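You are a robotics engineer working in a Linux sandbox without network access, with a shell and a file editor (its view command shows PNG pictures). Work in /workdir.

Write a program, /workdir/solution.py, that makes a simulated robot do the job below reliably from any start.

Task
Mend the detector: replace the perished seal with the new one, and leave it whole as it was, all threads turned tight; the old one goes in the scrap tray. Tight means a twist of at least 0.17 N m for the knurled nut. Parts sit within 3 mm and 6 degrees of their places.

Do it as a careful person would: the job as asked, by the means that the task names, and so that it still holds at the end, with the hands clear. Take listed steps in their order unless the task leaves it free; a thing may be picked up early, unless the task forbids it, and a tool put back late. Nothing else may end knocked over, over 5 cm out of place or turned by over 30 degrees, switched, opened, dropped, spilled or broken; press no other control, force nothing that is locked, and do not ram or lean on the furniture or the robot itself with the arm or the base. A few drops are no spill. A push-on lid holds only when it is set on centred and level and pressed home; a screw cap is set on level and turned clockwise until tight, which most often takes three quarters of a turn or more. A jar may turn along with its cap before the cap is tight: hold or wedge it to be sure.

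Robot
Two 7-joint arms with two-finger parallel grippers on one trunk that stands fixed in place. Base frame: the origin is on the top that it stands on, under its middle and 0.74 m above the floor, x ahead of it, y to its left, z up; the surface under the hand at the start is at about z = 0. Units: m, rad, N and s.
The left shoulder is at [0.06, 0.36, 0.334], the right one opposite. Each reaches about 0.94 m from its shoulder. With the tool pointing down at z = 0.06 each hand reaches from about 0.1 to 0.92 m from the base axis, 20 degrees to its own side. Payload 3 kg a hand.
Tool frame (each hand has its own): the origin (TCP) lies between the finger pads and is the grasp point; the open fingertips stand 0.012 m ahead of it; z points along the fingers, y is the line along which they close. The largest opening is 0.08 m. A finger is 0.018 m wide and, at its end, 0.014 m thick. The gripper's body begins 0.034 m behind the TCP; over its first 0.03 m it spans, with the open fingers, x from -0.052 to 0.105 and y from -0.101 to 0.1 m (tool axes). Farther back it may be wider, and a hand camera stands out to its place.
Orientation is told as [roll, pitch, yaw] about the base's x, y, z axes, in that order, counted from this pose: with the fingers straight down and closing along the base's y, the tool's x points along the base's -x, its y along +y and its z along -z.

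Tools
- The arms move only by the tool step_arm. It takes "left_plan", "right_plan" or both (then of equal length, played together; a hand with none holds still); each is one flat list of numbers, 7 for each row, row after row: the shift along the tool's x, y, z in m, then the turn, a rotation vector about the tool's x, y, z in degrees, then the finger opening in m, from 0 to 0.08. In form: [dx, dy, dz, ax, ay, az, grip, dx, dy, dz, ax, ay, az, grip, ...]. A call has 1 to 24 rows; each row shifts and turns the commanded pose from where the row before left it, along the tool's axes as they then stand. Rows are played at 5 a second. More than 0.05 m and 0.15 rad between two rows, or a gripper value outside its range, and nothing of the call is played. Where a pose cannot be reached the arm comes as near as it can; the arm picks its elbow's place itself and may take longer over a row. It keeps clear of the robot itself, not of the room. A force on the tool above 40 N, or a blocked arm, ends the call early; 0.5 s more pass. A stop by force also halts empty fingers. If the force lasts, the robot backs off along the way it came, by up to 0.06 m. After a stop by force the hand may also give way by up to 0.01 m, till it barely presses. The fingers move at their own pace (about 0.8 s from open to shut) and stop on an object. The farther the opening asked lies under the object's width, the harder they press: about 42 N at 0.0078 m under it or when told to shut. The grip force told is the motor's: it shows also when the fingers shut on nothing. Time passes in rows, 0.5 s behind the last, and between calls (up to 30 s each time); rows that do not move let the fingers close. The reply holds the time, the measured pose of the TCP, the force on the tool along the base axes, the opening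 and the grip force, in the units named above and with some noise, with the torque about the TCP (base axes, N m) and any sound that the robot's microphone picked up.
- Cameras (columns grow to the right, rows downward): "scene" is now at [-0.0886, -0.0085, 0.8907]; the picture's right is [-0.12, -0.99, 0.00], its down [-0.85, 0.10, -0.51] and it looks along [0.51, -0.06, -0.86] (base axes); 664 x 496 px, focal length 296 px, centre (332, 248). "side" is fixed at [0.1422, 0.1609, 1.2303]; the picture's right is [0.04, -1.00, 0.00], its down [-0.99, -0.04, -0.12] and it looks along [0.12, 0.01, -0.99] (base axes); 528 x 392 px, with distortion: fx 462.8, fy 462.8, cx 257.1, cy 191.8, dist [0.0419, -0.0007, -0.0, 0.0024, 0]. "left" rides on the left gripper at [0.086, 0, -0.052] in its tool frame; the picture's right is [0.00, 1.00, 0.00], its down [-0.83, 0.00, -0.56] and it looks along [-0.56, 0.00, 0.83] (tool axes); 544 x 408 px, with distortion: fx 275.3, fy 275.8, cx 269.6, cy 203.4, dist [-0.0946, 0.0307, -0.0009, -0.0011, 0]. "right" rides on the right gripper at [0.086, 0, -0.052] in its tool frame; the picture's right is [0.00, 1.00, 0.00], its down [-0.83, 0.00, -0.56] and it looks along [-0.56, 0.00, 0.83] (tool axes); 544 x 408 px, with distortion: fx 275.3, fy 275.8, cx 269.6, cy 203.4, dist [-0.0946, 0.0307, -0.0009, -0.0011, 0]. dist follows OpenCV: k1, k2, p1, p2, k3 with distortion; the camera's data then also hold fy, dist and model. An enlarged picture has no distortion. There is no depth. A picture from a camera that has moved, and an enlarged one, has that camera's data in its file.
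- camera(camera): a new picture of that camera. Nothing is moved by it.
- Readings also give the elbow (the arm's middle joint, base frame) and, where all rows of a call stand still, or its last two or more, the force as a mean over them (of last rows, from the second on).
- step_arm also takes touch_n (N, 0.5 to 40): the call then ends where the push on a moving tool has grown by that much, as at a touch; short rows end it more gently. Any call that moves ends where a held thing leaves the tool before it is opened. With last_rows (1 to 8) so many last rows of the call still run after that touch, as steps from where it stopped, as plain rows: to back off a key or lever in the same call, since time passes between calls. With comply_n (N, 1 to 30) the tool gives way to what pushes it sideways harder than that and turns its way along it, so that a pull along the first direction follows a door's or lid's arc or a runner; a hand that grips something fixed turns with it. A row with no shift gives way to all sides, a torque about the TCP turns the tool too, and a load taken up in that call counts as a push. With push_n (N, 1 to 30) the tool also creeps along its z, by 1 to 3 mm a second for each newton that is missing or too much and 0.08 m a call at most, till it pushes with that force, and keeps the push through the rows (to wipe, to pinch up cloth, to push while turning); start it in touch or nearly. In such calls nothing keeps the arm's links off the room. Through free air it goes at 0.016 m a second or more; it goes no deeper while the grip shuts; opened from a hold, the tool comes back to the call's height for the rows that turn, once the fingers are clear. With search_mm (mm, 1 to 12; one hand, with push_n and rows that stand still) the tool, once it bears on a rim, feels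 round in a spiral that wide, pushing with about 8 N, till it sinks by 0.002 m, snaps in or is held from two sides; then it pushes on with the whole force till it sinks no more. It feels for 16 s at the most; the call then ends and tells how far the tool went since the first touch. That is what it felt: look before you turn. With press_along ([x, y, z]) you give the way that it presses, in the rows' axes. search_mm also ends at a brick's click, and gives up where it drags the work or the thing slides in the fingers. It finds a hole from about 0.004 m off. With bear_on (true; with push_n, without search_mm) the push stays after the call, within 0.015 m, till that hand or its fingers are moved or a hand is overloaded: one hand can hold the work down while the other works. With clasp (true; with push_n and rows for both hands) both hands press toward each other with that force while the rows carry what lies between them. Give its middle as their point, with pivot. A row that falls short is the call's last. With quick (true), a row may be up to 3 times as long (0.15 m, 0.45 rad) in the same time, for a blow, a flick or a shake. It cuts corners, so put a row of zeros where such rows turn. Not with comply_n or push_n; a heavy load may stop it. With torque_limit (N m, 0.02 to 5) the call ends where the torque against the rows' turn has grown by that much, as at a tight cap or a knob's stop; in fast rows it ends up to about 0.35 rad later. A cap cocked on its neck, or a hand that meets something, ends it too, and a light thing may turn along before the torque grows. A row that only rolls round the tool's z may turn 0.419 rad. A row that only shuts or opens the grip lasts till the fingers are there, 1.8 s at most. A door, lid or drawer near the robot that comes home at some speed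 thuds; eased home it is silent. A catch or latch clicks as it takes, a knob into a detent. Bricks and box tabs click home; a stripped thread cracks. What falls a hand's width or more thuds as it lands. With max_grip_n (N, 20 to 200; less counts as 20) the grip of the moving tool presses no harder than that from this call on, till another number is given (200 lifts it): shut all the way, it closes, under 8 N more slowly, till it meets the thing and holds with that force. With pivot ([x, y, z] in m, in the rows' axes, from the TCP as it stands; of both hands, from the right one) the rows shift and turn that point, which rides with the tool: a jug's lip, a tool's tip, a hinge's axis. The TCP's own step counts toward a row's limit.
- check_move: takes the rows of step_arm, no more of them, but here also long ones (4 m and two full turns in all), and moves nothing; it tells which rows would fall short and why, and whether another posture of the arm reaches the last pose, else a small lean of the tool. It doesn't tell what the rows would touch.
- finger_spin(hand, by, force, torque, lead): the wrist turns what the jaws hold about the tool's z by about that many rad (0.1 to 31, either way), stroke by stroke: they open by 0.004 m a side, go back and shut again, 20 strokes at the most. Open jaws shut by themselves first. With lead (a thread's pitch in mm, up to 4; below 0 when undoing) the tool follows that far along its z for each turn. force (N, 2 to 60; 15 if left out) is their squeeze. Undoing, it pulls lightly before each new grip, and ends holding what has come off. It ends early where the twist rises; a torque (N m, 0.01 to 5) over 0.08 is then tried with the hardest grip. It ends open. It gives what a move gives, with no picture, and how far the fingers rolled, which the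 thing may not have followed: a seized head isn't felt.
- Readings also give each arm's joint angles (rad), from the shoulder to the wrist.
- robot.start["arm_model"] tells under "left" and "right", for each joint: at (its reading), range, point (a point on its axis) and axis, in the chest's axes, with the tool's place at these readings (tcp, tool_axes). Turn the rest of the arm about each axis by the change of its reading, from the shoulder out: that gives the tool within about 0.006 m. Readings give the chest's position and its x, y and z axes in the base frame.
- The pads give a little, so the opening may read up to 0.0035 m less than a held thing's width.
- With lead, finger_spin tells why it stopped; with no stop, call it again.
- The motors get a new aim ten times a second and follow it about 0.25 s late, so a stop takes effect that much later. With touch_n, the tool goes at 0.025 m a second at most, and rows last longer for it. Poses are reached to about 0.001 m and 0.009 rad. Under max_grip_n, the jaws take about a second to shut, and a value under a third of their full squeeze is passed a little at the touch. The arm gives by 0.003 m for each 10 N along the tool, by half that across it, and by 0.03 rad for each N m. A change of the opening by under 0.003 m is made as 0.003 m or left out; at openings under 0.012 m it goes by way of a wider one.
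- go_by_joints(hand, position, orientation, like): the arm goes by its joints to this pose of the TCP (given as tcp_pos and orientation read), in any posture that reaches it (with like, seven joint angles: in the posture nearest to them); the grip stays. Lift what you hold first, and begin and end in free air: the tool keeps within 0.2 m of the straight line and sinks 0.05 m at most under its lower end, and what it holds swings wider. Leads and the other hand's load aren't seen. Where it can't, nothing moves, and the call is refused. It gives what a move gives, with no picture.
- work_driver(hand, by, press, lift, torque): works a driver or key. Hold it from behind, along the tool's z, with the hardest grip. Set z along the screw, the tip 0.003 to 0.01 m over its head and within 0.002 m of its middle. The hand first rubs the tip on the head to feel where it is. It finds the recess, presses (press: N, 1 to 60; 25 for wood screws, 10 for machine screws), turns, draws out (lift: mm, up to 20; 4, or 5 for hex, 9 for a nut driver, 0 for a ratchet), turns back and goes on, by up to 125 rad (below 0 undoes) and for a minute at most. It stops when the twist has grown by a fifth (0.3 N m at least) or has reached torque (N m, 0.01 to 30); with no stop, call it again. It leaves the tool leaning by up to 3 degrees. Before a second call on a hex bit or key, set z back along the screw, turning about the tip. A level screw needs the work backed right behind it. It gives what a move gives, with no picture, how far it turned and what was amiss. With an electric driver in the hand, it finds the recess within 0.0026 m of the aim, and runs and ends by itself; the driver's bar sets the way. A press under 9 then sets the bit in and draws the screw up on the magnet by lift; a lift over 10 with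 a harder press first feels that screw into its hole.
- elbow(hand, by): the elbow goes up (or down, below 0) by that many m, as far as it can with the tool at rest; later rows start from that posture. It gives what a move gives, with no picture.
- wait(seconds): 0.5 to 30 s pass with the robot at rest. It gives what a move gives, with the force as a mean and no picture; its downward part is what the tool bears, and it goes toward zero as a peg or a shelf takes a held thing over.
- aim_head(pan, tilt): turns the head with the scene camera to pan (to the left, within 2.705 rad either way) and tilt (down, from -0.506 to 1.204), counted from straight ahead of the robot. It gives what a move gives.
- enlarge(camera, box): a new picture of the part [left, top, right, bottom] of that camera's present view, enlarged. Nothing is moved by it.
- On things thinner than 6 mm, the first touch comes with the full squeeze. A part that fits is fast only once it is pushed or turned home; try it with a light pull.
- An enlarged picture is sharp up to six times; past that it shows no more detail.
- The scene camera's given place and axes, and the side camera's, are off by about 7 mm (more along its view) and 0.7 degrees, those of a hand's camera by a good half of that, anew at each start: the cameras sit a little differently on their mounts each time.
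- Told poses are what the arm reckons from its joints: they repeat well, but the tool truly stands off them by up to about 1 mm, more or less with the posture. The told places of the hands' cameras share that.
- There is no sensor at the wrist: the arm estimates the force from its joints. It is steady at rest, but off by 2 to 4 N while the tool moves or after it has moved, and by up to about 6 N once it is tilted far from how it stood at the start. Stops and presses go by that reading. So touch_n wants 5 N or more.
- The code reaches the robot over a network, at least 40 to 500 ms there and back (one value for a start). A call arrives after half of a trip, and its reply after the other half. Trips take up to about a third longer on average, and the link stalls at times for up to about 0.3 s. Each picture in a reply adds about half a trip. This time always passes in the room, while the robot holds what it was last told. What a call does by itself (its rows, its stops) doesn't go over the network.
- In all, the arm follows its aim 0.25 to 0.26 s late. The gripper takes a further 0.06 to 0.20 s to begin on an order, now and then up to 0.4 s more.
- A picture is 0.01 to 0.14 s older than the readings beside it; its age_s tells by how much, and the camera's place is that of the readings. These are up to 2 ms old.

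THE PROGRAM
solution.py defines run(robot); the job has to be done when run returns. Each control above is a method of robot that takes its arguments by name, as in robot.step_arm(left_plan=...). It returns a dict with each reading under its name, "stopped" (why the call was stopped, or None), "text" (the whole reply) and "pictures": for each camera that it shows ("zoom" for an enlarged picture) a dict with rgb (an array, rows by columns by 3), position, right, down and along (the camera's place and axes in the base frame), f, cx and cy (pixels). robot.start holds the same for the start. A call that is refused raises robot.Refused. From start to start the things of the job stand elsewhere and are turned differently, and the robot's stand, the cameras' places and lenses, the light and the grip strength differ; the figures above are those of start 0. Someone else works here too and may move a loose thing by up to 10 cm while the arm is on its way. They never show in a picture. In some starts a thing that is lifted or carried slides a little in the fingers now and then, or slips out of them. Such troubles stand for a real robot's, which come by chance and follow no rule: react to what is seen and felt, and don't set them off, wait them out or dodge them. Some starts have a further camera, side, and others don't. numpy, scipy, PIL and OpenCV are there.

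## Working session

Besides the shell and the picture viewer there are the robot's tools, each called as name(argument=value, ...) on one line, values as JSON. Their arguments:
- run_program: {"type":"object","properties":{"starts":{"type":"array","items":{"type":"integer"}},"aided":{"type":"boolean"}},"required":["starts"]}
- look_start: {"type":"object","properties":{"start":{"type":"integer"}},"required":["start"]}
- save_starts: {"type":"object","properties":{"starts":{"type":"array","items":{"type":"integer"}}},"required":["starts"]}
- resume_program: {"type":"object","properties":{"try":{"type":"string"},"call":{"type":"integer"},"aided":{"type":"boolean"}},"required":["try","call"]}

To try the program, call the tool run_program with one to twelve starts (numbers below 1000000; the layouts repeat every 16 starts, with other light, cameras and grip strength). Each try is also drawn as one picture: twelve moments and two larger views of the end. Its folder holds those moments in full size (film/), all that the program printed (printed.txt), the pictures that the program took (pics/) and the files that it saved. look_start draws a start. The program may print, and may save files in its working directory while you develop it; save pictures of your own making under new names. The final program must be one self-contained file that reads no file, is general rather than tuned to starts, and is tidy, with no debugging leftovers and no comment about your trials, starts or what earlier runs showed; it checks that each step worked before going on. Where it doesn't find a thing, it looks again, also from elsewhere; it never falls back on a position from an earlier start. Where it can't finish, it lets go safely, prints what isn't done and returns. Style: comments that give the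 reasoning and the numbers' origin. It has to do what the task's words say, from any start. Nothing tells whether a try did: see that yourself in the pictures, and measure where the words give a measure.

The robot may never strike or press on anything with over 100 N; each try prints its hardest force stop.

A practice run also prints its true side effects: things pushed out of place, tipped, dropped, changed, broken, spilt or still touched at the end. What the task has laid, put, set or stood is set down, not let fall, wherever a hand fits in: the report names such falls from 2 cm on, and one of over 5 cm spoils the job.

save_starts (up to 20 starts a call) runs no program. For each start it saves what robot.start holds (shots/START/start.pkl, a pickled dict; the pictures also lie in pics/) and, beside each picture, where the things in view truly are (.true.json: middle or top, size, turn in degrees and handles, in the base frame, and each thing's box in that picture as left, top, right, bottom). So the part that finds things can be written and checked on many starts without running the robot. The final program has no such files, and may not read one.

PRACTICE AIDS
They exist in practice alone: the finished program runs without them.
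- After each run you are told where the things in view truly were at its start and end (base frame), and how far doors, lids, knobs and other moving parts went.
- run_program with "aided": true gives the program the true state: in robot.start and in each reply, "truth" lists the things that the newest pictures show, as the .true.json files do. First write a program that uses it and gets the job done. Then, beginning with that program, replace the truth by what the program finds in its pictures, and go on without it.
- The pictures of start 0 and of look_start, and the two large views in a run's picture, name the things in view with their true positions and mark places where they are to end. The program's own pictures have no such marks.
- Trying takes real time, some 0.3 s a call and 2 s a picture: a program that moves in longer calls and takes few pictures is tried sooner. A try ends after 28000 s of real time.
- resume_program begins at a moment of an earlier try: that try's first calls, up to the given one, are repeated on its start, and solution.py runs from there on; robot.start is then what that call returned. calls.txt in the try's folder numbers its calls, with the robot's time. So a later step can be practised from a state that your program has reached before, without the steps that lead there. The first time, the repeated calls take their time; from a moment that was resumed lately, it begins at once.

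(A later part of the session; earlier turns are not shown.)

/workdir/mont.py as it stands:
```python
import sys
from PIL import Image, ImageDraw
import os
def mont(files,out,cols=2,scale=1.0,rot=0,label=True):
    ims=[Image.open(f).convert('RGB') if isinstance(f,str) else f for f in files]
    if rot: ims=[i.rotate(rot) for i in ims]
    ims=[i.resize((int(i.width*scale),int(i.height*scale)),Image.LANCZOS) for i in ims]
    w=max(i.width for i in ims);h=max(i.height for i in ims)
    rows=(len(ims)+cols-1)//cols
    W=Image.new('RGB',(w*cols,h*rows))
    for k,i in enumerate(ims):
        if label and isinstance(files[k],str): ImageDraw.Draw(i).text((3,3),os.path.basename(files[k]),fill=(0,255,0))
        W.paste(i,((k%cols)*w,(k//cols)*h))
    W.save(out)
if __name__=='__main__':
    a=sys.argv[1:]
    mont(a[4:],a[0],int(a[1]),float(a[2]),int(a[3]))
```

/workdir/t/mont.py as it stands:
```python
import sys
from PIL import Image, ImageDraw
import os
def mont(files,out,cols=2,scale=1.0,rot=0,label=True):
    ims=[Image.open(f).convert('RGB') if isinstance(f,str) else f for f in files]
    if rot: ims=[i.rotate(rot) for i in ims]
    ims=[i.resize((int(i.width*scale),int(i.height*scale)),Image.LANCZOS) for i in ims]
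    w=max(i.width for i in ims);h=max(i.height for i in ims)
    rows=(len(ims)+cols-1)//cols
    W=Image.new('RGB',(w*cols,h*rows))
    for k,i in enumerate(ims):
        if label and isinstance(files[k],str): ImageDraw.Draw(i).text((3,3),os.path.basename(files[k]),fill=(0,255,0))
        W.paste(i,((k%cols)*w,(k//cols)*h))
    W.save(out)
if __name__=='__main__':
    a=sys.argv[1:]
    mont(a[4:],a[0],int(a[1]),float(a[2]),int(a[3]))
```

```bash
cd /workdir; cat lg.sh mk.sh build.sh; cat exp/e18.py; echo ----; cat exp/e20.py; echo; ./lg.sh 076_start19 | tail -50
```

```text
#!/bin/bash
# usage: lg.sh rundir [from to]  : full log between call numbers; without: notes only
cd /workdir; R=runs/$1
if [ -z "$2" ]; then grep -E '^N|^H|^P [0-9]+ [a-z]+ .+|!!|^R|Error' $R/log.txt | sed 's/ q=\[[^]]*\]//' | cut -c1-${W:-230}
else awk -v a=$2 -v b=$3 '$2>=a && $2<=b' $R/log.txt | sed "${Q:-s/ q=\[[^]]*\]//}" | cut -c1-${W:-230}; fi
#!/bin/bash
# mk.sh exp/file.py [RUN N]: solution = sources + state of look N + experiment (redefines run) + proxy
cd /workdir
echo > /tmp/state.py
if [ -n "$2" ]; then cd /workdir; python3 - $2 $3 > /tmp/state.py <<'P'
import json,sys
L=list(map(json.loads,open(f'/workdir/runs/{sys.argv[1]}/looks.jsonl')))
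l=[l for l in L if l['n']<=int(sys.argv[2]) and l['camera']=='right'][-1]
lf=[t['centre'] for k in L for t in (k['truth'] or []) if t['name']=='leaflet']
sc=[k['shift'] for k in L if k['camera']=='scene']
l.pop('truth'); l['leaflet']=lf[0] if lf else None; l['scene']=sc[-1] if sc else None
exec(open('/workdir/t/job.py').read())
import zlib,base64
try: l['bare']=base64.b64encode(zlib.compress(rebuild(sys.argv[1]).top.bare.tobytes())).decode()
except Exception as e: print('# no map',repr(e))
print('STATE =',l)
P
fi
cat src/[a-z]_*.py /tmp/state.py dev/restore.py $1 dev/proxy.py > solution.py; python3 -c "import ast;ast.parse(open('/workdir/solution.py').read())"
#!/bin/bash
cd /workdir; cat src/[a-z]_*.py dev/proxy.py > solution.py; python3 -c "import ast;ast.parse(open('/workdir/solution.py').read())"

def run(robot):
    job=restore(robot)
    job.attempt('head', lambda: job.fit(job.head))
    job.look()
----

def run(robot):
    import random
    job=Job(robot); hand=job.hand
    rng=random.Random(int(robot.start['right_tcp_pos'][0]*1e4)+SEED)
    armed=[None]; play=hand.play
    def dropping(rows,**limits):
        if job.hold and job.hold.thing is armed[0] and rows and apart(rows[-1][1].place,hand.aim.place)>0.05:
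            armed[0]=None; k=rng.randrange(len(rows)); o=min(hand.width+0.012,0.08) if not job.hold.thing.kind.soft else 0.062
            note("DROP",job.hold.thing.name,k,len(rows))
            rr=[(r[:6]+[o if i>=k-1 else r[6]],p) for i,(r,p) in enumerate(rows)][:k+2]
            try: play(rr)
            except Trouble: pass
            hand.jaws(o)
            raise Slipped("test drop")
        return play(rows,**limits)
    hand.play=dropping
    which={"first nut off":job.nuts[0],"second nut off":job.nuts[1],"vent head off":job.head,"perished seal into the scrap tray":job.old_seal,"new seal on":job.new_seal,
           "vent head on":job.head,"second nut on":job.nuts[1],"first nut on":job.nuts[0]}
    chosen=rng.sample(sorted(which),2)
    for what,step in job.steps():
        armed[0]=which[what] if what in chosen else None
        if not job.attempt(what,step):
            job.give_up(); print('FAILED',what); return
    print('DONE',chosen)

N 450 t=643.3 search vent head (([ 0.316 -0.178  0.   ] 0.7386177) ([ 0.312 -0.278  0.   ] 0.7338141) ([0.3   0.098 0.   ] 0.7158898) ([ 0.28  -0.494  0.   ] 0.6811142) ([0.122 0.212 0.   ] 0.90800685) ([ 0.31 -0.28  0.  ] 0.74301
N 456 t=650.7 search vent head (([0.132 0.202 0.   ] 0.7831445) ([ 0.304 -0.278  0.   ] 0.75367266) ([ 0.312 -0.178  0.   ] 0.72501314) ([0.122 0.212 0.   ] 0.9074543) ([ 0.31 -0.28  0.  ] 0.7431699) ([ 0.318 -0.184  0.   ] 0.7346
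N 462 t=658.4 search vent head (([0.514 0.244 0.   ] 0.84045404) ([ 0.334 -0.248  0.   ] 0.7294021) ([ 0.446 -0.492  0.   ] 0.637403) ([0.762 0.036 0.   ] 0.5207197) ([0.122 0.212 0.   ] 0.91151553) ([ 0.31 -0.28  0.  ] 0.7440512)
N 469 t=671.7 close vent head [0.514 0.244 0.   ] (([0.5186 0.2773 0.    ] 87.75 0.4595 ))
P 473 right tray[310 -226 11]y-92
N 476 t=680.2 search vent head (([ 0.302 -0.28   0.   ] 0.7692876) ([ 0.31 -0.18  0.  ] 0.73342484) ([0.37 0.1  0.  ] 0.6785952) ([0.546 0.24  0.   ] 0.6243633) ([0.122 0.212 0.   ] 0.907285) ([ 0.31 -0.28  0.  ] 0.7433507) ([ 0.3
N 482 t=687.2 search vent head (([0.37  0.104 0.   ] 0.8450116) ([ 0.762 -0.108  0.   ] 0.6617058) ([0.37 0.18 0.  ] 0.6418704) ([0.542 0.248 0.   ] 0.61265755) ([0.122 0.212 0.   ] 0.90708977) ([ 0.31 -0.28  0.  ] 0.7440157) ([ 0
N 488 t=694.7 search vent head (([0.126 0.212 0.   ] 0.93114537) ([0.514 0.364 0.   ] 0.80361533) ([0.122 0.212 0.   ] 0.89953053) ([ 0.31 -0.28  0.  ] 0.74302983) ([ 0.318 -0.184  0.   ] 0.7351038))
N 522 t=703.8 search vent head (([0.126 0.212 0.   ] 0.9450585) ([0.026 0.012 0.   ] 0.6785779) ([0.122 0.212 0.   ] 0.91183615) ([ 0.31 -0.28  0.  ] 0.74318767) ([ 0.318 -0.184  0.   ] 0.73367006))
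N 522 t=703.8 TROUBLE the vent head is not to be found
N 525 t=708.6 STEP vent head on
P 528 right tray[310 -226 11]y-92
N 528 t=711.8 sits vent head [-0.3819  0.3441  0.    ] -0.2024 0.2771 0.3036
N 535 t=717.3 search vent head (([0.5089 0.2825 0.    ] 0.7350359) ([0.5049 0.3545 0.    ] 0.6043879) ([0.122 0.212 0.   ] 0.91009784) ([ 0.31 -0.28  0.  ] 0.7443) ([ 0.318 -0.184  0.   ] 0.73790675))
m 537 t=720.5 9 [145.8 203.4 310.8] [0.0 0.2 75.6] F[-1.9 -0.6 -0.7] Mz=0.04 w=72.5 gf=0.1   !! ['right hand out of reach, approached as far as the arm can: row 9 (row 9: the arm would meet the other arm; short by 0.023 m and 0.12
N 546 t=730.2 search vent head (([0.1249 0.2105 0.    ] 0.89080465) ([0.3689 0.1065 0.    ] 0.7382794) ([0.0209 0.0065 0.    ] 0.6089636) ([0.122 0.212 0.   ] 0.9116755) ([ 0.31 -0.28  0.  ] 0.744809) ([ 0.318 -0.184  0.   ] 0.735
P 549 right tray[310 -226 11]y-92
N 552 t=737.9 search vent head (([ 0.316 -0.192  0.   ] 0.86605465) ([0.508 0.28  0.   ] 0.73480874) ([0.504 0.364 0.   ] 0.7234317) ([0.122 0.212 0.   ] 0.90687454) ([ 0.31 -0.28  0.  ] 0.7436377) ([ 0.318 -0.184  0.   ] 0.736139
N 558 t=745.4 search vent head (([0.128 0.208 0.   ] 0.8949846) ([0.024 0.008 0.   ] 0.6132724) ([0.122 0.212 0.   ] 0.90668726) ([ 0.31 -0.28  0.  ] 0.74536586) ([ 0.318 -0.184  0.   ] 0.73442286))
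N 565 t=754.0 search vent head (([ 0.312 -0.278  0.   ] 0.7362378) ([ 0.316 -0.178  0.   ] 0.7361308) ([0.3   0.098 0.   ] 0.7207857) ([ 0.28  -0.494  0.   ] 0.67699695) ([0.122 0.212 0.   ] 0.9114063) ([ 0.034 -0.012  0.   ] 0.67
N 571 t=761.6 search vent head (([0.128 0.202 0.   ] 0.7899972) ([ 0.304 -0.278  0.   ] 0.75372887) ([ 0.312 -0.178  0.   ] 0.72789073) ([0.122 0.212 0.   ] 0.9143627) ([ 0.31 -0.28  0.  ] 0.7430586) ([ 0.318 -0.184  0.   ] 0.7352
N 577 t=769.3 search vent head (([0.542 0.248 0.   ] 0.80180424) ([ 0.334 -0.252  0.   ] 0.7251558) ([ 0.446 -0.492  0.   ] 0.6231445) ([0.766 0.028 0.   ] 0.5419946) ([0.122 0.212 0.   ] 0.91142154) ([ 0.31 -0.28  0.  ] 0.7424074
N 584 t=782.5 close vent head [0.542 0.248 0.   ] (([0.5428 0.2794 0.    ] 96.71 0.5301 ))
P 588 right tray[310 -226 11]y-92
N 591 t=791.4 search vent head (([ 0.302 -0.28   0.   ] 0.7710198) ([ 0.31 -0.18  0.  ] 0.7338536) ([0.37  0.096 0.   ] 0.68037486) ([0.374 0.168 0.   ] 0.620506) ([0.122 0.212 0.   ] 0.9128137) ([ 0.31 -0.28  0.  ] 0.74329597) ([
N 597 t=798.4 search vent head (([0.366 0.104 0.   ] 0.8251348) ([0.37  0.176 0.   ] 0.6867002) ([ 0.762 -0.108  0.   ] 0.67192805) ([0.566 0.252 0.   ] 0.60755795) ([0.122 0.212 0.   ] 0.9041935) ([ 0.31 -0.28  0.  ] 0.7432599) (
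N 603 t=805.8 search vent head (([0.13  0.208 0.   ] 0.903687) ([0.53  0.356 0.   ] 0.8333465) ([0.534 0.284 0.   ] 0.80904734) ([0.122 0.212 0.   ] 0.9073115) ([ 0.31 -0.28  0.  ] 0.7429689) ([ 0.318 -0.184  0.   ] 0.7358904))
m 605 t=808.7 7 [526.4 268.1 309.4] [0.1 0.1 -171.5] F[-1.6 -0.2 -0.5] Mz=0.09 w=72.5 gf=0.1   !! ['right hand out of reach, approached as far as the arm can: row 7 (row 7: the arm is stretched; short by 0.017 m and 0.0 rad)']
N 611 t=814.8 search vent head (([0.038 0.488 0.   ] 0.853017) ([0.098 0.372 0.   ] 0.8239767) ([0.534 0.276 0.   ] 0.75070953) ([0.122 0.212 0.   ] 0.9164529) ([ 0.31 -0.28  0.  ] 0.7447014) ([ 0.318 -0.184  0.   ] 0.73537487))
N 657 t=824.9 search vent head (([0.126 0.212 0.   ] 0.9401608) ([0.026 0.012 0.   ] 0.65097207) ([0.122 0.212 0.   ] 0.9139613) ([ 0.31 -0.28  0.  ] 0.7435082) ([ 0.318 -0.184  0.   ] 0.7342418))
N 657 t=824.9 TROUBLE the vent head is not to be found
N 660 t=829.9 STEP vent head on
P 663 right tray[310 -226 11]y-92
N 663 t=833.1 sits vent head [-5.2434  4.8279  0.    ] -7.908 0.3028 0.2725
N 670 t=838.6 search vent head (([0.5329 0.2745 0.    ] 0.74246836) ([0.5249 0.3545 0.    ] 0.61353743) ([0.122 0.212 0.   ] 0.9110646) ([ 0.31 -0.28  0.  ] 0.74403644) ([ 0.318 -0.184  0.   ] 0.73776853))
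m 672 t=841.6 9 [149.2 202.6 309.7] [-0.2 0.2 74.6] F[-0.8 -0.4 -0.8] Mz=0.16 w=72.5 gf=0.1   !! ['right hand out of reach, approached as far as the arm can: row 8 (row 8: the arm would meet the other arm; short by 0.006 m and 0.0
m 674 t=845.2 14 [523.1 272.5 308.5] [0.6 -0.2 68.4] F[-1.6 0.7 -1.3] Mz=0.01 w=72.5 gf=0.0   !! ['right hand out of reach, approached as far as the arm can: row 14 (row 14: the arm is stretched; short by 0.01 m and 0.0 rad)']
N 680 t=851.1 search vent head (([0.1249 0.2105 0.    ] 0.8994096) ([0.3689 0.1065 0.    ] 0.7430977) ([0.0209 0.0065 0.    ] 0.61014056) ([0.122 0.212 0.   ] 0.90941536) ([ 0.31 -0.28  0.  ] 0.74484324) ([ 0.318 -0.184  0.   ] 0.
P 683 right tray[310 -226 11]y-92
N 686 t=858.5 search vent head (([ 0.316 -0.192  0.   ] 0.8721495) ([0.524 0.356 0.   ] 0.7285838) ([0.532 0.28  0.   ] 0.72690856) ([0.122 0.212 0.   ] 0.90814406) ([ 0.31 -0.28  0.  ] 0.74416655) ([ 0.318 -0.184  0.   ] 0.735615
N 692 t=865.9 search vent head (([0.128 0.208 0.   ] 0.8948003) ([0.024 0.008 0.   ] 0.6114154) ([0.122 0.212 0.   ] 0.90928173) ([ 0.31 -0.28  0.  ] 0.7448387) ([ 0.318 -0.184  0.   ] 0.7366076))
N 699 t=874.6 search vent head (([ 0.312 -0.278  0.   ] 0.7380389) ([ 0.316 -0.178  0.   ] 0.7350418) ([0.3   0.098 0.   ] 0.7205961) ([ 0.28  -0.494  0.   ] 0.6819383) ([0.122 0.212 0.   ] 0.91625804) ([ 0.034 -0.012  0.   ] 0.67
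N 705 t=882.0 search vent head (([0.128 0.206 0.   ] 0.792932) ([ 0.304 -0.278  0.   ] 0.7521643) ([ 0.312 -0.178  0.   ] 0.72565097) ([0.122 0.212 0.   ] 0.916903) ([ 0.31 -0.28  0.  ] 0.74335265) ([ 0.318 -0.184  0.   ] 0.735814
N 711 t=889.6 search vent head (([0.566 0.252 0.   ] 0.78018504) ([ 0.334 -0.212  0.   ] 0.7089346) ([ 0.322 -0.284  0.   ] 0.6292805) ([ 0.446 -0.492  0.   ] 0.6277698) ([0.122 0.212 0.   ] 0.9177162) ([ 0.31 -0.28  0.  ] 0.74366
m 713 t=893.8 13 [562.6 241.6 309.3] [0.1 0.1 -9.9] F[-1.6 -1.0 -0.9] Mz=0.06 w=72.5 gf=0.1   !! ['right hand out of reach, approached as far as the arm can: row 13 (row 13: the arm is stretched; short by 0.011 m and 0.0 rad)']
N 719 t=900.7 search vent head (([ 0.302 -0.28   0.   ] 0.770249) ([ 0.31 -0.18  0.  ] 0.73521674) ([0.37  0.096 0.   ] 0.6785017) ([0.374 0.168 0.   ] 0.6180724) ([0.122 0.212 0.   ] 0.91367507) ([ 0.31 -0.28  0.  ] 0.7421511) ([
N 725 t=907.7 search vent head (([0.37  0.104 0.   ] 0.8279147) ([ 0.762 -0.108  0.   ] 0.65260756) ([0.366 0.176 0.   ] 0.63548267) ([0.562 0.252 0.   ] 0.6050565) ([0.122 0.212 0.   ] 0.90872574) ([ 0.034 -0.012  0.   ] 0.680264
N 731 t=915.1 search vent head (([0.13  0.208 0.   ] 0.8946181) ([0.53  0.356 0.   ] 0.8866813) ([0.538 0.28  0.   ] 0.81855565) ([0.122 0.212 0.   ] 0.90816414) ([ 0.318 -0.184  0.   ] 0.73549867))
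N 762 t=924.1 search vent head (([0.126 0.212 0.   ] 0.9368662) ([0.026 0.012 0.   ] 0.64394844) ([0.122 0.212 0.   ] 0.92558587) ([ 0.034 -0.012  0.   ] 0.6921071) ([0.022 0.296 0.   ] 0.48875654) ([ 0.102 -0.172  0.   ] 0.472827
N 802 t=924.1 TROUBLE the vent head is not to be found
```

```bash
cd /workdir; cat t/job.py; cat t/common.py; ls exp t dev; wc -l dev/*.py
```

```text
exec(open('/workdir/t/common.py').read())
def note(*a): pass
class FakeRobot:
    class Refused(Exception): pass
    def __init__(s): s.start={'right_tcp_pos':[.3,0,.3],'right_joint angles':[0]*7,'right_orientation':[0,0,1.],'right_grip_width':.08}
    def check_move(s,**k): return {'text':''}
def rebuild(run,n=None):
    L=looks(run); job=Job(FakeRobot())
    k=[i for i,l in enumerate(L) if l['things']][0]; last=L[k] if n is None else [l for l in L if l['n']<=n][-1]
    th=last['things']; job.set_detector(np.array(th[0][1]),th[0][2])
    job.things=[job.detector,job.head,job.tube,job.old_seal,*job.nuts,job.new_seal,job.tray]
    first=[l for l in L if len(l['things'])==8][0]
    for t,(nm,p,y) in zip(job.things,first['things']): t.place,t.yaw=np.array(p),y
    R=[l for l in L[:k] if l['camera']=='right']; S=[l for l in L[:k] if l['camera']=='scene']
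    sh=[l['shift'] for l in L if l['camera']=='scene'][-1]
    for l in (S[-1],R[0],R[-1]):
        pic=load(l['file']); v=View(pic,l['table'])
        if l['camera']=='right':
            v.set_mount(np.array(L[k]['mount'])); pose=Pose(np.array(l['place']),*l['angles'])
            for piece in finger_points(l['width'],1)+finger_points(l['width'],-1): v.hide(piece@pose.axes.T+pose.place)
        else:
            v.set_mount(np.zeros(6),job.detector.place-v.refine(v.spot(DETECTOR,job.detector.place,.05)[0]).place)
        job.top.add(v)
    job.top.measure(job.things)
    for t,(nm,p,y) in zip(job.things,th): t.place,t.yaw=np.array(p),y
    return job
def topmap(job,marks=()):
    t=job.top; im=np.zeros(t.bare.shape+(3,),np.uint8); im[t.from_taken>0]=(150,150,150); im[t.middle>0,2]+=90
    for th in job.things: im[thing_gap(t.points,th)<=(0.001 if th.place[2]<1 else 0)]=(255,0,0)
    im=cv2.resize(im,None,fx=1.7,fy=1.7,interpolation=cv2.INTER_NEAREST)
    for p,c in marks: cv2.circle(im,tuple(int(v*1.7) for v in t.cells(np.array(p))),1,c,-1)
    return Image.fromarray(np.ascontiguousarray(im.transpose(1,0,2)[::-1,::-1]))
import sys,pickle,glob,json,time,numpy as np
from PIL import Image
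for fn in sorted(glob.glob('/workdir/src/[a-z]_*.py')): exec(compile(open(fn).read(),fn,'exec'))
from mont import mont
np.set_printoptions(precision=2,suppress=True,linewidth=200)
def load(fn):
    j=json.load(open(fn.replace('.png','.json'))); j['rgb']=np.array(Image.open(fn).convert('RGB')); return j
def draw(pic,v,edges,place,axes=np.eye(3),col=(0,255,0),im=None,k=1):
    if im is None: im=cv2.resize(np.clip(pic['rgb']*1.3,0,255).astype(np.uint8),None,fx=k,fy=k,interpolation=cv2.INTER_CUBIC)
    P=edges[:,0]@axes.T+place; N=edges[:,2]@axes.T
    for p in v.pixel(P[np.sum(N*(v.place-P),1)>0]): cv2.circle(im,(int(round((p[0]+.5)*k-.5)),int(round((p[1]+.5)*k-.5))),1,col,-1)
    return im
def looks(run):
    L=[json.loads(l) for l in open(f'/workdir/runs/{run}/looks.jsonl')]
    fs=sorted(glob.glob(f'/workdir/runs/{run}/pics/*_zoom.png'),key=lambda f:int(f.split('/')[-1].split('_')[0]))
    for l,f in zip(L,fs[-len(L):]): l['file']=f
    return L
def view_of(l,mount=True):
    pic=load(l['file']); v=View(pic,l['table'])
    if mount: v.set_mount(np.array(l['mount']),np.array(l.get('shift',0)))
    return pic,v
dev:
e1.py
e10.py
e11.py
e12.py
e13.py
e14.py
e15.py
e16.py
e17.py
e18.py
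e19.py
e2.py
e20.py
e3.py
e4.py
e5.py
e6.py
e7.py
e8.py
e9.py
kin.py
lay.py
lib.py
plan_plot.py
proxy.py
reach.py
restore.py

exp:
e1.py
e10.py
e11.py
e12.py
e13.py
e14.py
e15.py
e16.py
e17.py
e18.py
e19.py
e2.py
e20.py
e21.py
e3.py
e4.py
e5.py
e6.py
e7.py
e8.py
e9.py

t:
c52.py
cal2.py
calib1.py
common.py
job.py
mont.py
t1.py
t10.py
t2.py
t20.py
t21.py
t22.py
t23.py
t24.py
t25.py
t3.py
t4.py
t5.py
t6.py
t7.py
t8.py
t9.py
tan.py
top.py
   14 dev/e1.py
   22 dev/e10.py
   29 dev/e11.py
   32 dev/e12.py
   37 dev/e13.py
   26 dev/e14.py
   28 dev/e15.py
   21 dev/e16.py
   12 dev/e17.py
   15 dev/e18.py
   19 dev/e19.py
   11 dev/e2.py
   41 dev/e20.py
   12 dev/e3.py
   25 dev/e4.py
   21 dev/e5.py
   15 dev/e6.py
   21 dev/e7.py
   22 dev/e8.py
   25 dev/e9.py
   29 dev/kin.py
    7 dev/lay.py
   89 dev/lib.py
   24 dev/plan_plot.py
   57 dev/proxy.py
   25 dev/reach.py
   23 dev/restore.py
  702 total
```

```bash
cd /workdir; cat dev/proxy.py dev/restore.py; W=330 ./lg.sh 076_start19 250 290 | head -70
```

```text
# ======== DEV ONLY ========
import re as _re, pickle as _pickle, traceback as _tb
_LOG=open('log.txt','w'); np.set_printoptions(precision=4,suppress=True,linewidth=250)
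_T=[0,0]; _YAWS=globals().get('_YAWS',())
def _f(v,k=1,d=1): return '['+' '.join(f'{x*k:.{d}f}' for x in v)+']'
def _s(a):
    if isinstance(a,float): return f'{a:.4g}'
    if isinstance(a,(list,tuple)): return '('+' '.join(_s(x) for x in a)+')'
    return str(a)
def note(*a): print(f'N {_T[0]} t={_T[1]}',*[_s(x) for x in a],file=_LOG,flush=True)
class _Proxy:
    def __init__(s,r): s._r=r; s.start=r.start; s.Refused=r.Refused; s._last={}
    def __getattr__(s,name):
        def call(**kw):
            try: r=getattr(s._r,name)(**kw)
            except s.Refused as x:
                print('R',name,x,file=_LOG,flush=True); raise
            _T[0]+=1; _T[1]=r.get('time_s',_T[1]); n=_T[0]
            if name=='check_move':
                if 'short' in r['text']: print('c',n,r['text'][:140].replace('\n',' '),file=_LOG,flush=True)
            elif 'right_tcp_pos' in r:
                h='left' if kw.get('hand')=='left' else 'right'
                extra=[l[:200] for l in r['text'].split('\n') if not any(l.startswith(k) for k in ('time_s','left_','right_','chest','head pan','left joints','right joints','stops so','stopped'))]
                st=r['stopped'] or ''
                st='TOUCH' if 'as much as was asked' in st else 'TORQUE' if 'amount asked' in st else ('!! '+st[:220] if st else '')
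                a={k:v for k,v in kw.items() if 'plan' not in k and k not in('like','position','orientation','hand')}
                print('m',n,f"t={r['time_s']}",name if name!='step_arm' else len(kw['right_plan'])//7,_f(r[h+'_tcp_pos'],1000),_f(np.degrees(r[h+'_orientation'])),'F'+_f(r[h+'_force']),f"Mz={r[h+'_moment'][2]:.2f} w={r[h+'_grip_width']*1000:.1f} gf={r[h+'_grip_force']}",a or '',st,('!! '+str(extra)) if extra else '','q='+_f(r[h+'_joint angles'],1,2),file=_LOG,flush=True)
            if r.get('pictures'):
                o=[]
                for t in r.get('truth',[]):
                    if t['name']=='leaflet': continue
                    c=t.get('centre',t.get('top')); x=f"{t['name'].split()[-1] if t['name']!='perished seal' else 'old'}{_f(c,1000,0)}"+(f"y{t.get('yaw'):.0f}" if t['name'] in('vent head','scrap tray')+_YAWS else '')+(f"t{t.get('tilt')}" if t.get('tilt') else '')
                    o.append(x)
                new=[x for x in o if x not in s._last]; s._last={**{k:v for k,v in s._last.items() if k.split('[')[0] not in [y.split('[')[0] for y in o]},**{x:1 for x in o}}
                _TR[0]=r.get('truth')
                print('P',n,kw.get('camera'),' '.join(new),file=_LOG,flush=True)
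            return r
        return call
_TR=[None]; _LK=open('looks.jsonl','w')
import json as _json, os as _os
_look=Job.look
def _dev_look(self,camera='right',at=None,half=0.0):
    v=_look(self,camera,at,half); p=self.hand.pose
    print(_json.dumps(dict(n=_T[0],camera=camera,mount=self.mounts[camera].tolist(),table=[float(x) for x in v.table],place=p.place.tolist(),angles=p.angles.tolist(),width=self.hand.width,shift=self.shifts[camera].tolist(),held=self.hold and self.hold.thing.name,truth=_TR[0],things=[(t.name,t.place.tolist(),float(t.yaw)) for t in self.things])),file=_LK,flush=True)
    if self.hold and camera=='right' and _TR[0]:
        nm={'new seal':'seal'}.get(self.hold.thing.name,self.hold.thing.name)
        c=sorted([t for t in _TR[0] if t['name']==nm],key=lambda t:np.linalg.norm(np.array(t['centre'])-p.place))
        if c: print('H',_T[0],nm,_f((np.array(c[0]['centre'])-p.place)@p.axes-[0,0,self.hold.thing.kind.hold_z-(0.04 if nm=='sight tube' else self.hold.thing.kind.height/2)],1000),'tilt',c[0]['tilt'],'w %.1f'%(self.hand.width*1000),file=_LOG,flush=True)
    return v
Job.look=_dev_look
_run=run
def run(robot):
    try: _run(_Proxy(robot))
    except Exception:
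        print(_tb.format_exc(),file=_LOG,flush=True); raise

def restore(robot):
    s=STATE
    r=robot.camera(camera='right'); pics=dict(r['pictures']); pics.update(robot.camera(camera='scene')['pictures'])
    w=robot.wait(seconds=0.5)
    robot.start={**robot.start,**w,'pictures':pics}
    job=Job(robot)
    job.mounts['right']=np.array(s['mount']); job.shifts['right']=np.array(s['shift']); job.tables['right']=s['table']
    if s.get('scene'): job.shifts['scene']=np.array(s['scene'])
    th=s['things']; job.set_detector(np.array(th[0][1]),th[0][2])
    job.things=[job.detector,job.head,job.tube,job.old_seal,*job.nuts,job.new_seal,job.tray]
    for t,(n,p,y) in zip(job.things,th): t.place,t.yaw=np.array(p),y
    job.top.bare[:]=True
    if s.get('leaflet'): job.top.bare[np.linalg.norm(job.top.points[...,:2]-np.array(s['leaflet'][:2]),axis=-1)<0.12]=False
    if s.get('bare'):
        import zlib,base64
        job.top.bare=np.frombuffer(zlib.decompress(base64.b64decode(s['bare'])),bool).reshape(job.top.bare.shape).copy()
    job.top.measure(job.things)
    if s['held']:
        t=min([t for t in job.things if t.name==s['held']],key=lambda t:apart(t.place,job.hand.pose.place))
        job.hold=Hold(t,job.hand.pose,job.hand.width); job.hand.opening=t.kind.shut
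    job.kept_free=np.array([[9.,9,9]])
    return job
m 250 t=434.8 10 [184.5 189.2 13.6] [0.3 -0.2 31.8] F[-0.6 -0.7 0.3] Mz=0.18 w=72.2 gf=0.2 {'touch_n': 7}  
m 251 t=436.5 1 [184.7 189.3 13.8] [0.0 0.3 31.8] F[-0.8 -0.4 0.7] Mz=0.13 w=51.5 gf=40.7   
m 252 t=438.6 8 [184.4 188.4 48.9] [0.0 0.2 32.2] F[-1.5 0.0 -2.1] Mz=-0.11 w=51.5 gf=40.5 {'touch_n': 15}  
m 253 t=440.3 5 [185.2 187.5 214.9] [0.0 0.1 32.2] F[-1.3 -1.0 -1.8] Mz=-0.11 w=51.5 gf=40.4   
N 253 t=440.3 DROP vent head 5 8
m 254 t=442.3 7 [317.2 146.5 214.3] [0.3 0.2 83.2] F[-2.0 -1.0 -1.1] Mz=-0.01 w=63.4 gf=0.2   !! ['heard: thud']
m 255 t=443.1 1 [316.9 146.5 214.3] [0.2 0.2 83.0] F[-1.9 -1.0 -1.0] Mz=0.00 w=63.4 gf=0.1   
N 255 t=443.1 TROUBLE test drop
P 256 right head[123 212 21]y-78
H 256 vent head [-42.0 199.6 202.0] tilt 0 w 63.4
m 257 t=444.1 1 [316.9 146.5 214.3] [0.2 0.2 83.0] F[-1.8 -1.0 -1.1] Mz=-0.01 w=72.5 gf=0.1   
m 258 t=444.9 1 [316.9 146.4 215.5] [0.2 0.2 83.0] F[-2.4 -1.1 0.4] Mz=-0.09 w=72.5 gf=0.0 {'touch_n': 15}  
m 259 t=446.2 4 [316.8 146.2 359.6] [0.1 0.1 83.0] F[-0.9 -1.0 -1.5] Mz=-0.16 w=72.5 gf=0.0   
m 260 t=449.8 go_by_joints [349.6 -50.0 359.7] [-0.1 0.0 92.0] F[-1.2 -1.1 -0.9] Mz=0.19 w=72.5 gf=0.1   
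N 260 t=449.8 STEP vent head on
m 261 t=451.6 5 [336.4 140.1 359.5] [0.1 0.0 89.9] F[-1.3 0.0 -2.1] Mz=-0.05 w=72.5 gf=0.1   
m 262 t=453.1 5 [335.3 140.6 215.1] [0.1 0.0 89.9] F[-2.3 -0.5 -0.2] Mz=0.21 w=72.5 gf=0.1   
P 263 right 
N 263 t=453.1 sits vent head [-5.3108  6.3792  0.    ] -7.609 0.3546 0.2631
m 265 t=454.4 3 [335.1 140.8 310.7] [0.1 -0.2 89.9] F[-1.2 -0.9 -1.3] Mz=-0.06 w=72.5 gf=0.0   
m 266 t=456.8 9 [317.1 146.3 309.7] [-0.1 0.0 17.8] F[-1.6 0.1 -0.4] Mz=0.00 w=72.5 gf=0.1   
P 267 right 
m 268 t=458.3 aim_head [317.2 146.3 309.7] [-0.1 0.1 18.0] F[-1.6 0.1 -0.3] Mz=0.01 w=72.5 gf=0.1 {'pan': 0.0, 'tilt': 1.1}  
P 269 scene 
P 270 scene 
N 270 t=458.3 search vent head (([0.4209 0.2865 0.    ] 0.586977) ([0.5049 0.2665 0.    ] 0.56117135) ([0.122 0.212 0.   ] 0.90524423) ([ 0.31 -0.28  0.  ] 0.7449441) ([ 0.318 -0.184  0.   ] 0.7376002))
m 272 t=461.5 9 [146.8 203.5 310.1] [-0.1 0.0 75.4] F[-1.3 -0.4 -0.8] Mz=0.02 w=72.5 gf=0.1   !! ['right hand out of reach, approached as far as the arm can: row 9 (row 9: the arm would meet the other arm; short by 0.023 m and 0.122 rad)']
m 274 t=464.1 10 [420.5 287.1 309.6] [0.3 0.2 76.1] F[-1.1 -1.0 -1.1] Mz=-0.17 w=72.5 gf=0.1   
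P 275 right 
m 276 t=469.7 24 [420.0 287.7 191.6] [-0.4 0.1 75.9] F[-2.9 -0.8 1.9] Mz=0.27 w=72.5 gf=0.0 {'touch_n': 10}  
m 277 t=470.9 12 [420.3 287.6 183.5] [-0.3 0.2 75.9] F[-2.4 0.0 -0.9] Mz=0.11 w=72.5 gf=0.0 {'touch_n': 10} TOUCH 
m 278 t=474.4 24 [420.9 287.4 160.0] [-0.5 -0.1 75.8] F[-1.0 -0.7 -0.4] Mz=0.11 w=72.5 gf=0.0 {'touch_n': 10} TOUCH 
m 279 t=477.5 15 [419.5 286.9 140.7] [0.1 -0.2 75.8] F[-1.6 0.1 -0.3] Mz=0.09 w=72.5 gf=0.1 {'touch_n': 10} TOUCH 
m 280 t=479.4 5 [421.2 286.5 135.3] [-0.1 -0.1 75.9] F[-1.1 -0.4 -0.3] Mz=0.04 w=72.5 gf=0.1 {'touch_n': 10} TOUCH 
m 281 t=480.4 2 [420.8 287.0 133.1] [0.4 0.4 75.8] F[-2.2 -0.3 2.1] Mz=0.03 w=72.5 gf=0.0 {'touch_n': 10}  
m 283 t=482.1 5 [422.5 286.6 310.2] [0.7 0.5 75.9] F[-1.3 -0.2 -0.2] Mz=0.02 w=72.5 gf=0.1   
m 284 t=485.8 16 [317.6 147.0 310.5] [-0.2 -0.4 -161.8] F[-0.4 -0.6 -1.1] Mz=0.14 w=72.5 gf=0.1   
P 285 right 
m 286 t=487.4 aim_head [317.2 147.1 310.6] [-0.1 -0.5 -162.0] F[-0.7 -0.7 -1.2] Mz=0.14 w=72.5 gf=0.1 {'pan': 0.0, 'tilt': 1.1}  
P 287 scene 
P 288 scene 
N 288 t=487.4 search vent head (([0.1289 0.2105 0.    ] 0.89726245) ([0.3689 0.1065 0.    ] 0.73521066) ([0.0209 0.0065 0.    ] 0.6135663) ([0.122 0.212 0.   ] 0.9040138) ([ 0.31 -0.28  0.  ] 0.7446326) ([ 0.318 -0.184  0.   ] 0.7368583))
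m 290 t=493.4 23 [299.9 100.6 310.5] [0.0 0.3 17.1] F[-1.8 -0.8 -1.0] Mz=-0.12 w=72.5 gf=0.1   
```

```bash
cd /workdir; grep -h "moved?" runs/0[5-7]*/log.txt | awk '{print $5,$6}' | sort | uniq -c; W=260 ./lg.sh 076_start21 355 400 | head -40; echo; W=260 ./lg.sh 076_start23 100 130 | head -36
```

```text
     18 knurled nut
      1 new seal
     55 scrap tray
    116 sight tube
     79 vent head
m 356 t=643.3 1 [435.3 14.9 61.0] [-0.1 0.1 149.7] F[1.4 0.4 -0.4] Mz=-0.05 w=41.6 gf=0.0   
m 357 t=644.5 2 [435.8 14.6 36.1] [0.1 0.0 150.1] F[0.5 0.3 0.1] Mz=0.05 w=41.6 gf=0.1   
m 358 t=645.9 4 [435.5 14.7 16.3] [0.0 0.0 150.1] F[1.3 -0.4 -0.8] Mz=0.15 w=41.6 gf=0.0 {'touch_n': 7}  
m 359 t=647.2 1 [435.5 14.7 16.2] [0.0 0.0 150.1] F[1.0 -0.4 -0.7] Mz=0.14 w=23.9 gf=34.9   
m 360 t=649.3 7 [435.7 14.8 50.5] [0.1 0.0 150.1] F[0.5 -0.1 -0.9] Mz=-0.04 w=23.9 gf=34.5 {'touch_n': 15}  
m 361 t=650.9 5 [435.3 14.9 215.6] [0.0 0.0 150.0] F[1.3 0.4 -2.3] Mz=0.15 w=23.9 gf=35.0   
N 361 t=650.9 DROP knurled nut 3 5
m 362 t=652.6 5 [334.7 99.2 214.9] [0.2 0.3 144.9] F[2.1 -1.0 1.2] Mz=0.03 w=35.9 gf=0.1   !! ['heard: thud']
m 363 t=653.4 1 [335.0 98.9 214.8] [0.1 0.2 145.0] F[2.0 -1.0 1.2] Mz=0.01 w=35.9 gf=0.0   
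N 363 t=653.4 TROUBLE test drop
P 364 right nut[381 60 14]
H 364 knurled nut [-47.3 -67.4 43.0] tilt 0 w 35.9
m 365 t=654.7 1 [335.0 98.9 214.8] [0.1 0.2 145.0] F[2.0 -1.0 1.3] Mz=0.00 w=42.0 gf=0.1   
m 366 t=655.5 1 [335.1 98.9 214.8] [0.1 0.2 145.0] F[1.9 -1.0 1.3] Mz=0.02 w=42.0 gf=0.0 {'touch_n': 15}  
m 367 t=656.9 4 [335.0 98.3 360.8] [0.1 0.2 145.0] F[0.5 0.1 -1.5] Mz=-0.14 w=42.0 gf=0.0   
m 368 t=658.6 go_by_joints [350.7 -49.9 360.1] [-0.1 -0.3 91.9] F[0.8 0.2 0.3] Mz=-0.03 w=42.0 gf=0.1   
N 368 t=658.6 STEP first nut on
m 369 t=660.9 4 [334.7 98.3 359.6] [0.1 0.2 89.8] F[1.8 -0.8 -0.4] Mz=-0.05 w=42.0 gf=0.0   
m 370 t=662.5 5 [334.6 97.2 214.4] [0.1 0.3 89.8] F[0.8 -0.7 -0.1] Mz=0.04 w=42.0 gf=0.0   
P 371 right 
N 371 t=662.5 sits knurled nut [-0.4371 -3.3771  0.    ] 0 0.2115 0
m 372 t=663.6 1 [334.7 100.0 215.5] [0.1 0.2 89.8] F[0.9 -0.4 -0.4] Mz=0.06 w=42.0 gf=0.0   
m 373 t=664.6 2 [335.3 98.8 195.0] [-0.2 0.0 90.2] F[1.5 -1.4 0.6] Mz=-0.02 w=42.0 gf=0.0   
m 374 t=666.3 5 [334.9 99.5 171.8] [-0.1 0.0 90.1] F[1.6 -1.2 -0.3] Mz=-0.08 w=42.0 gf=0.0 {'touch_n': 7}  
m 375 t=669.1 7 [335.2 99.1 171.5] [-0.1 0.0 34.8] F[1.0 -0.1 -0.2] Mz=0.03 w=33.0 gf=0.1   
m 376 t=670.2 1 [335.2 100.2 171.3] [-0.1 0.0 34.9] F[1.2 -0.4 -0.6] Mz=0.01 w=18.9 gf=0.0   
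N 376 t=670.2 TROUBLE a nut is no longer on its stud
P 377 right 
m 378 t=672.8 9 [335.2 100.3 214.3] [-0.1 -0.1 34.9] F[1.3 -0.3 0.5] Mz=-0.10 w=18.9 gf=0.0 {'touch_n': 15}  
m 379 t=674.3 4 [334.5 99.5 360.1] [0.0 -0.1 34.9] F[0.7 -1.7 -0.9] Mz=-0.07 w=18.9 gf=0.1   
m 380 t=676.9 go_by_joints [350.3 -50.6 359.9] [0.0 -0.2 92.1] F[1.5 -0.5 0.9] Mz=-0.10 w=18.9 gf=0.0   
N 380 t=676.9 STEP first nut on
m 381 t=678.4 4 [335.6 100.3 359.4] [0.2 0.3 89.9] F[1.3 -2.2 0.3] Mz=0.06 w=18.9 gf=0.0   
m 382 t=680.0 5 [335.2 98.5 215.1] [-0.1 0.0 89.6] F[0.7 -0.7 0.9] Mz=0.02 w=18.9 gf=0.0   
P 383 right 
N 383 t=680.0 sits knurled nut [-0.3895 -3.4534  0.    ] 0 0.2111 0
m 385 t=681.6 3 [334.1 97.9 310.0] [-0.1 0.0 89.6] F[0.6 -0.2 -0.7] Mz=0.04 w=18.9 gf=0.1   
m 386 t=684.2 10 [335.4 98.8 310.1] [-0.2 -0.2 13.7] F[0.1 -0.6 0.9] Mz=0.04 w=18.9 gf=0.1   
P 387 right 
m 388 t=685.7 aim_head [335.2 98.8 310.0] [-0.2 -0.2 14.0] F[0.1 -0.7 0.8] Mz=0.04 w=18.9 gf=0.1 {'pan': 0.0, 'tilt': 1.1}  

m 100 t=262.1 6 [235.2 131.4 177.4] [0.2 0.1 145.3] F[-0.8 0.6 -1.0] Mz=-0.09 w=23.8 gf=28.2   
m 101 t=264.2 6 [235.5 131.1 189.9] [0.2 0.1 145.0] F[-0.3 1.4 -1.9] Mz=-0.23 w=23.8 gf=28.7 {'touch_n': 8}  
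m 102 t=266.1 6 [235.3 131.0 215.1] [0.1 0.0 145.1] F[1.7 1.1 -3.1] Mz=-0.37 w=23.8 gf=28.2 {'touch_n': 15}  
m 104 t=268.0 1 [235.0 130.9 225.0] [0.2 0.0 145.1] F[1.0 0.2 -2.2] Mz=-0.29 w=23.8 gf=28.3   
N 104 t=268.0 DROP knurled nut 0 8
m 105 t=269.2 2 [211.0 83.2 225.0] [-0.2 0.0 154.2] F[-0.9 0.8 -2.3] Mz=-0.22 w=35.9 gf=0.0   
m 106 t=270.1 1 [210.9 83.4 225.4] [0.0 0.0 154.1] F[-0.6 0.8 -1.4] Mz=-0.22 w=35.9 gf=0.1   
N 106 t=270.1 TROUBLE test drop
P 107 right gasket[235 90 136] nut[229 117 163]
H 107 knurled nut [1.6 -38.1 53.9] tilt 0 w 35.9
m 108 t=271.7 1 [210.9 83.4 225.4] [0.0 0.0 154.1] F[-0.8 0.9 -1.5] Mz=-0.22 w=41.7 gf=0.0   
m 109 t=273.3 4 [210.4 83.4 360.2] [-0.1 0.0 154.2] F[-0.4 1.0 -0.9] Mz=-0.18 w=41.7 gf=0.0   
m 110 t=275.4 go_by_joints [350.3 -50.0 359.6] [0.1 -0.1 91.7] F[-0.5 1.1 -1.4] Mz=0.00 w=41.7 gf=0.0   
N 110 t=275.4 STEP second nut off
m 111 t=277.6 6 [234.0 130.4 359.7] [-0.1 0.0 90.0] F[0.4 -0.4 -1.6] Mz=-0.06 w=41.7 gf=0.0   
m 112 t=279.4 5 [235.6 131.9 214.7] [0.0 0.2 89.6] F[0.4 2.6 -1.4] Mz=0.02 w=41.7 gf=0.1   
P 113 right 
N 113 t=279.4 sits knurled nut [-0.8225 -3.1999  0.    ] 0 0.2244 0.3819
m 115 t=281.5 3 [235.4 131.2 309.4] [0.0 0.1 89.5] F[0.1 0.5 -3.5] Mz=-0.13 w=41.7 gf=0.0   
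m 116 t=283.9 8 [211.3 83.1 309.5] [0.0 -0.3 26.3] F[1.4 0.9 -0.8] Mz=-0.18 w=41.7 gf=0.1   
P 117 right 
m 118 t=285.6 aim_head [211.4 83.2 309.5] [0.0 -0.2 26.6] F[1.4 0.9 -0.7] Mz=-0.19 w=41.7 gf=0.1 {'pan': 0.0, 'tilt': 1.1}  
P 119 scene 
P 120 scene 
N 120 t=285.6 search knurled nut ()
m 122 t=292.2 23 [210.9 83.5 309.8] [0.0 0.0 -153.7] F[0.2 0.7 -2.4] Mz=-0.07 w=41.7 gf=0.1   
P 123 right 
m 124 t=293.9 aim_head [210.9 83.5 309.9] [0.0 0.0 -153.9] F[0.1 0.7 -2.4] Mz=-0.06 w=41.7 gf=0.0 {'pan': 0.0, 'tilt': 1.1}  
P 125 scene 
P 126 scene 
N 126 t=293.9 search knurled nut ()
m 128 t=300.8 24 [300.3 99.6 310.0] [0.1 0.0 17.2] F[-0.7 0.2 -1.5] Mz=-0.24 w=41.7 gf=0.0   
P 129 right 
m 130 t=302.5 aim_head [300.2 99.8 309.8] [0.1 0.0 17.4] F[-0.7 1.1 -1.6] Mz=-0.19 w=41.7 gf=0.0 {'pan': 0.0, 'tilt': 1.1}  
```

```bash
cd /workdir; W=250 ./lg.sh 076_start21 388 425 | grep -v aim_head | head -36; echo; W=250 ./lg.sh 076_start26 | awk '$2>=320' | head -24
```

```text
P 389 scene 
P 390 scene 
N 390 t=685.7 search knurled nut (([0.3819 0.0598 0.    ] 0.9994553) ([0.3859 0.0594 0.    ] 0.99316895))
m 392 t=691.8 23 [335.5 98.5 310.1] [0.0 0.0 -165.7] F[0.3 -0.7 -0.2] Mz=-0.06 w=18.9 gf=0.0   
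P 393 right 
P 395 scene 
P 396 scene 
N 396 t=693.2 search knurled nut (([0.3804 0.0583 0.    ] 0.99923414) ([0.3859 0.0594 0.    ] 0.99560827))
m 398 t=699.2 23 [299.9 99.7 310.2] [0.0 -0.3 17.2] F[1.4 0.7 0.2] Mz=-0.08 w=18.9 gf=0.0   
P 399 right 
P 401 scene 
P 402 scene 
N 402 t=700.7 search knurled nut (([0.3828 0.0594 0.    ] 0.99951375) ([0.3859 0.0594 0.    ] 0.992158))
m 404 t=706.6 23 [300.1 99.8 309.7] [-0.4 0.0 -162.4] F[-0.1 -0.7 -0.5] Mz=0.03 w=18.9 gf=0.0   
P 405 right 
P 407 scene 
P 408 scene 
N 408 t=708.1 search knurled nut (([0.3812 0.0594 0.    ] 0.99892914) ([0.3859 0.0594 0.    ] 0.9911718))
m 410 t=714.3 24 [299.9 -131.3 309.3] [0.0 -0.2 11.6] F[1.0 -0.2 0.0] Mz=0.00 w=18.9 gf=0.0   
m 411 t=715.3 2 [299.8 -149.9 310.0] [0.1 -0.2 -3.6] F[-0.4 -0.6 -1.2] Mz=-0.10 w=18.9 gf=0.1   
P 412 right 
P 414 scene 
P 415 scene 
N 415 t=716.7 search knurled nut (([0.3812 0.0625 0.    ] 0.9998286) ([0.3859 0.0594 0.    ] 0.993106))
m 417 t=722.8 23 [300.3 -150.0 310.0] [-0.1 -0.2 176.1] F[-0.4 -0.8 0.9] Mz=-0.14 w=18.9 gf=0.0   
P 418 right 
P 420 scene 
P 421 scene 
N 421 t=724.3 search knurled nut (([0.3797 0.0625 0.    ] 0.9998915) ([0.3859 0.0594 0.    ] 0.9931992))
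m 423 t=730.5 24 [450.3 -99.7 309.6] [0.1 0.2 -11.5] F[0.8 -0.1 0.0] Mz=-0.03 w=18.9 gf=0.0   
P 424 right 

N 322 t=566.6 DROP knurled nut 8 15
m 323 t=569.3 10 [294.7 156.1 224.7] [0.3 0.1 105.7] F[-3.5 -1.7 -2.4] Mz=-0.06 w=35.8 gf=0.0   !! ['heard: thud']
N 324 t=570.2 TROUBLE test drop
P 325 right nut[283 146 14]
H 325 knurled nut [6.1 13.0 202.2] tilt 0 w 35.8
N 328 t=576.3 STEP second nut on
N 331 t=580.0 sits knurled nut [ 0.4529 -2.7506  0.    ] 0 0.1886 0
N 338 t=586.3 search knurled nut (([0.2821 0.1466 0.    ] 0.98922724) ([0.2844 0.1484 0.    ] 0.9749719))
N 344 t=594.5 search knurled nut (([0.2844 0.1484 0.    ] 0.9788632))
N 350 t=602.8 search knurled nut (([0.2828 0.1469 0.    ] 0.9944841) ([0.2844 0.1484 0.    ] 0.97385186))
N 356 t=611.1 search knurled nut (([0.2844 0.1484 0.    ] 0.97424746))
P 360 right tray[394 -249 11]y-51
N 363 t=620.7 search knurled nut (([0.2828 0.15   0.    ] 0.99978757) ([0.2844 0.1484 0.    ] 0.9729803))
N 369 t=628.9 search knurled nut (([0.2812 0.15   0.    ] 0.99822915) ([0.2844 0.1484 0.    ] 0.9740221))
N 375 t=637.4 search knurled nut (([0.2844 0.1484 0.    ] 0.97339475))
N 381 t=645.5 search knurled nut (([0.2844 0.1484 0.    ] 0.9745429))
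N 387 t=653.5 search knurled nut (([0.2844 0.1484 0.    ] 0.9749922))
N 393 t=661.7 search knurled nut (([0.2844 0.1484 0.    ] 0.97432166))
N 399 t=669.4 search knurled nut (([0.2828 0.1453 0.    ] 0.9998826) ([0.2844 0.1484 0.    ] 0.9890927))
N 405 t=677.5 search knurled nut (([0.2828 0.1453 0.    ] 0.9998489) ([0.2844 0.1484 0.    ] 0.9867636))
N 405 t=677.5 TROUBLE the knurled nut is not to be found
N 408 t=682.6 STEP second nut on
N 411 t=686.5 sits knurled nut [ 0.518  -2.7789  0.    ] 0 0.218 0
N 418 t=692.8 search knurled nut (([0.2821 0.1466 0.    ] 0.9886115) ([0.2844 0.1484 0.    ] 0.975797))
```

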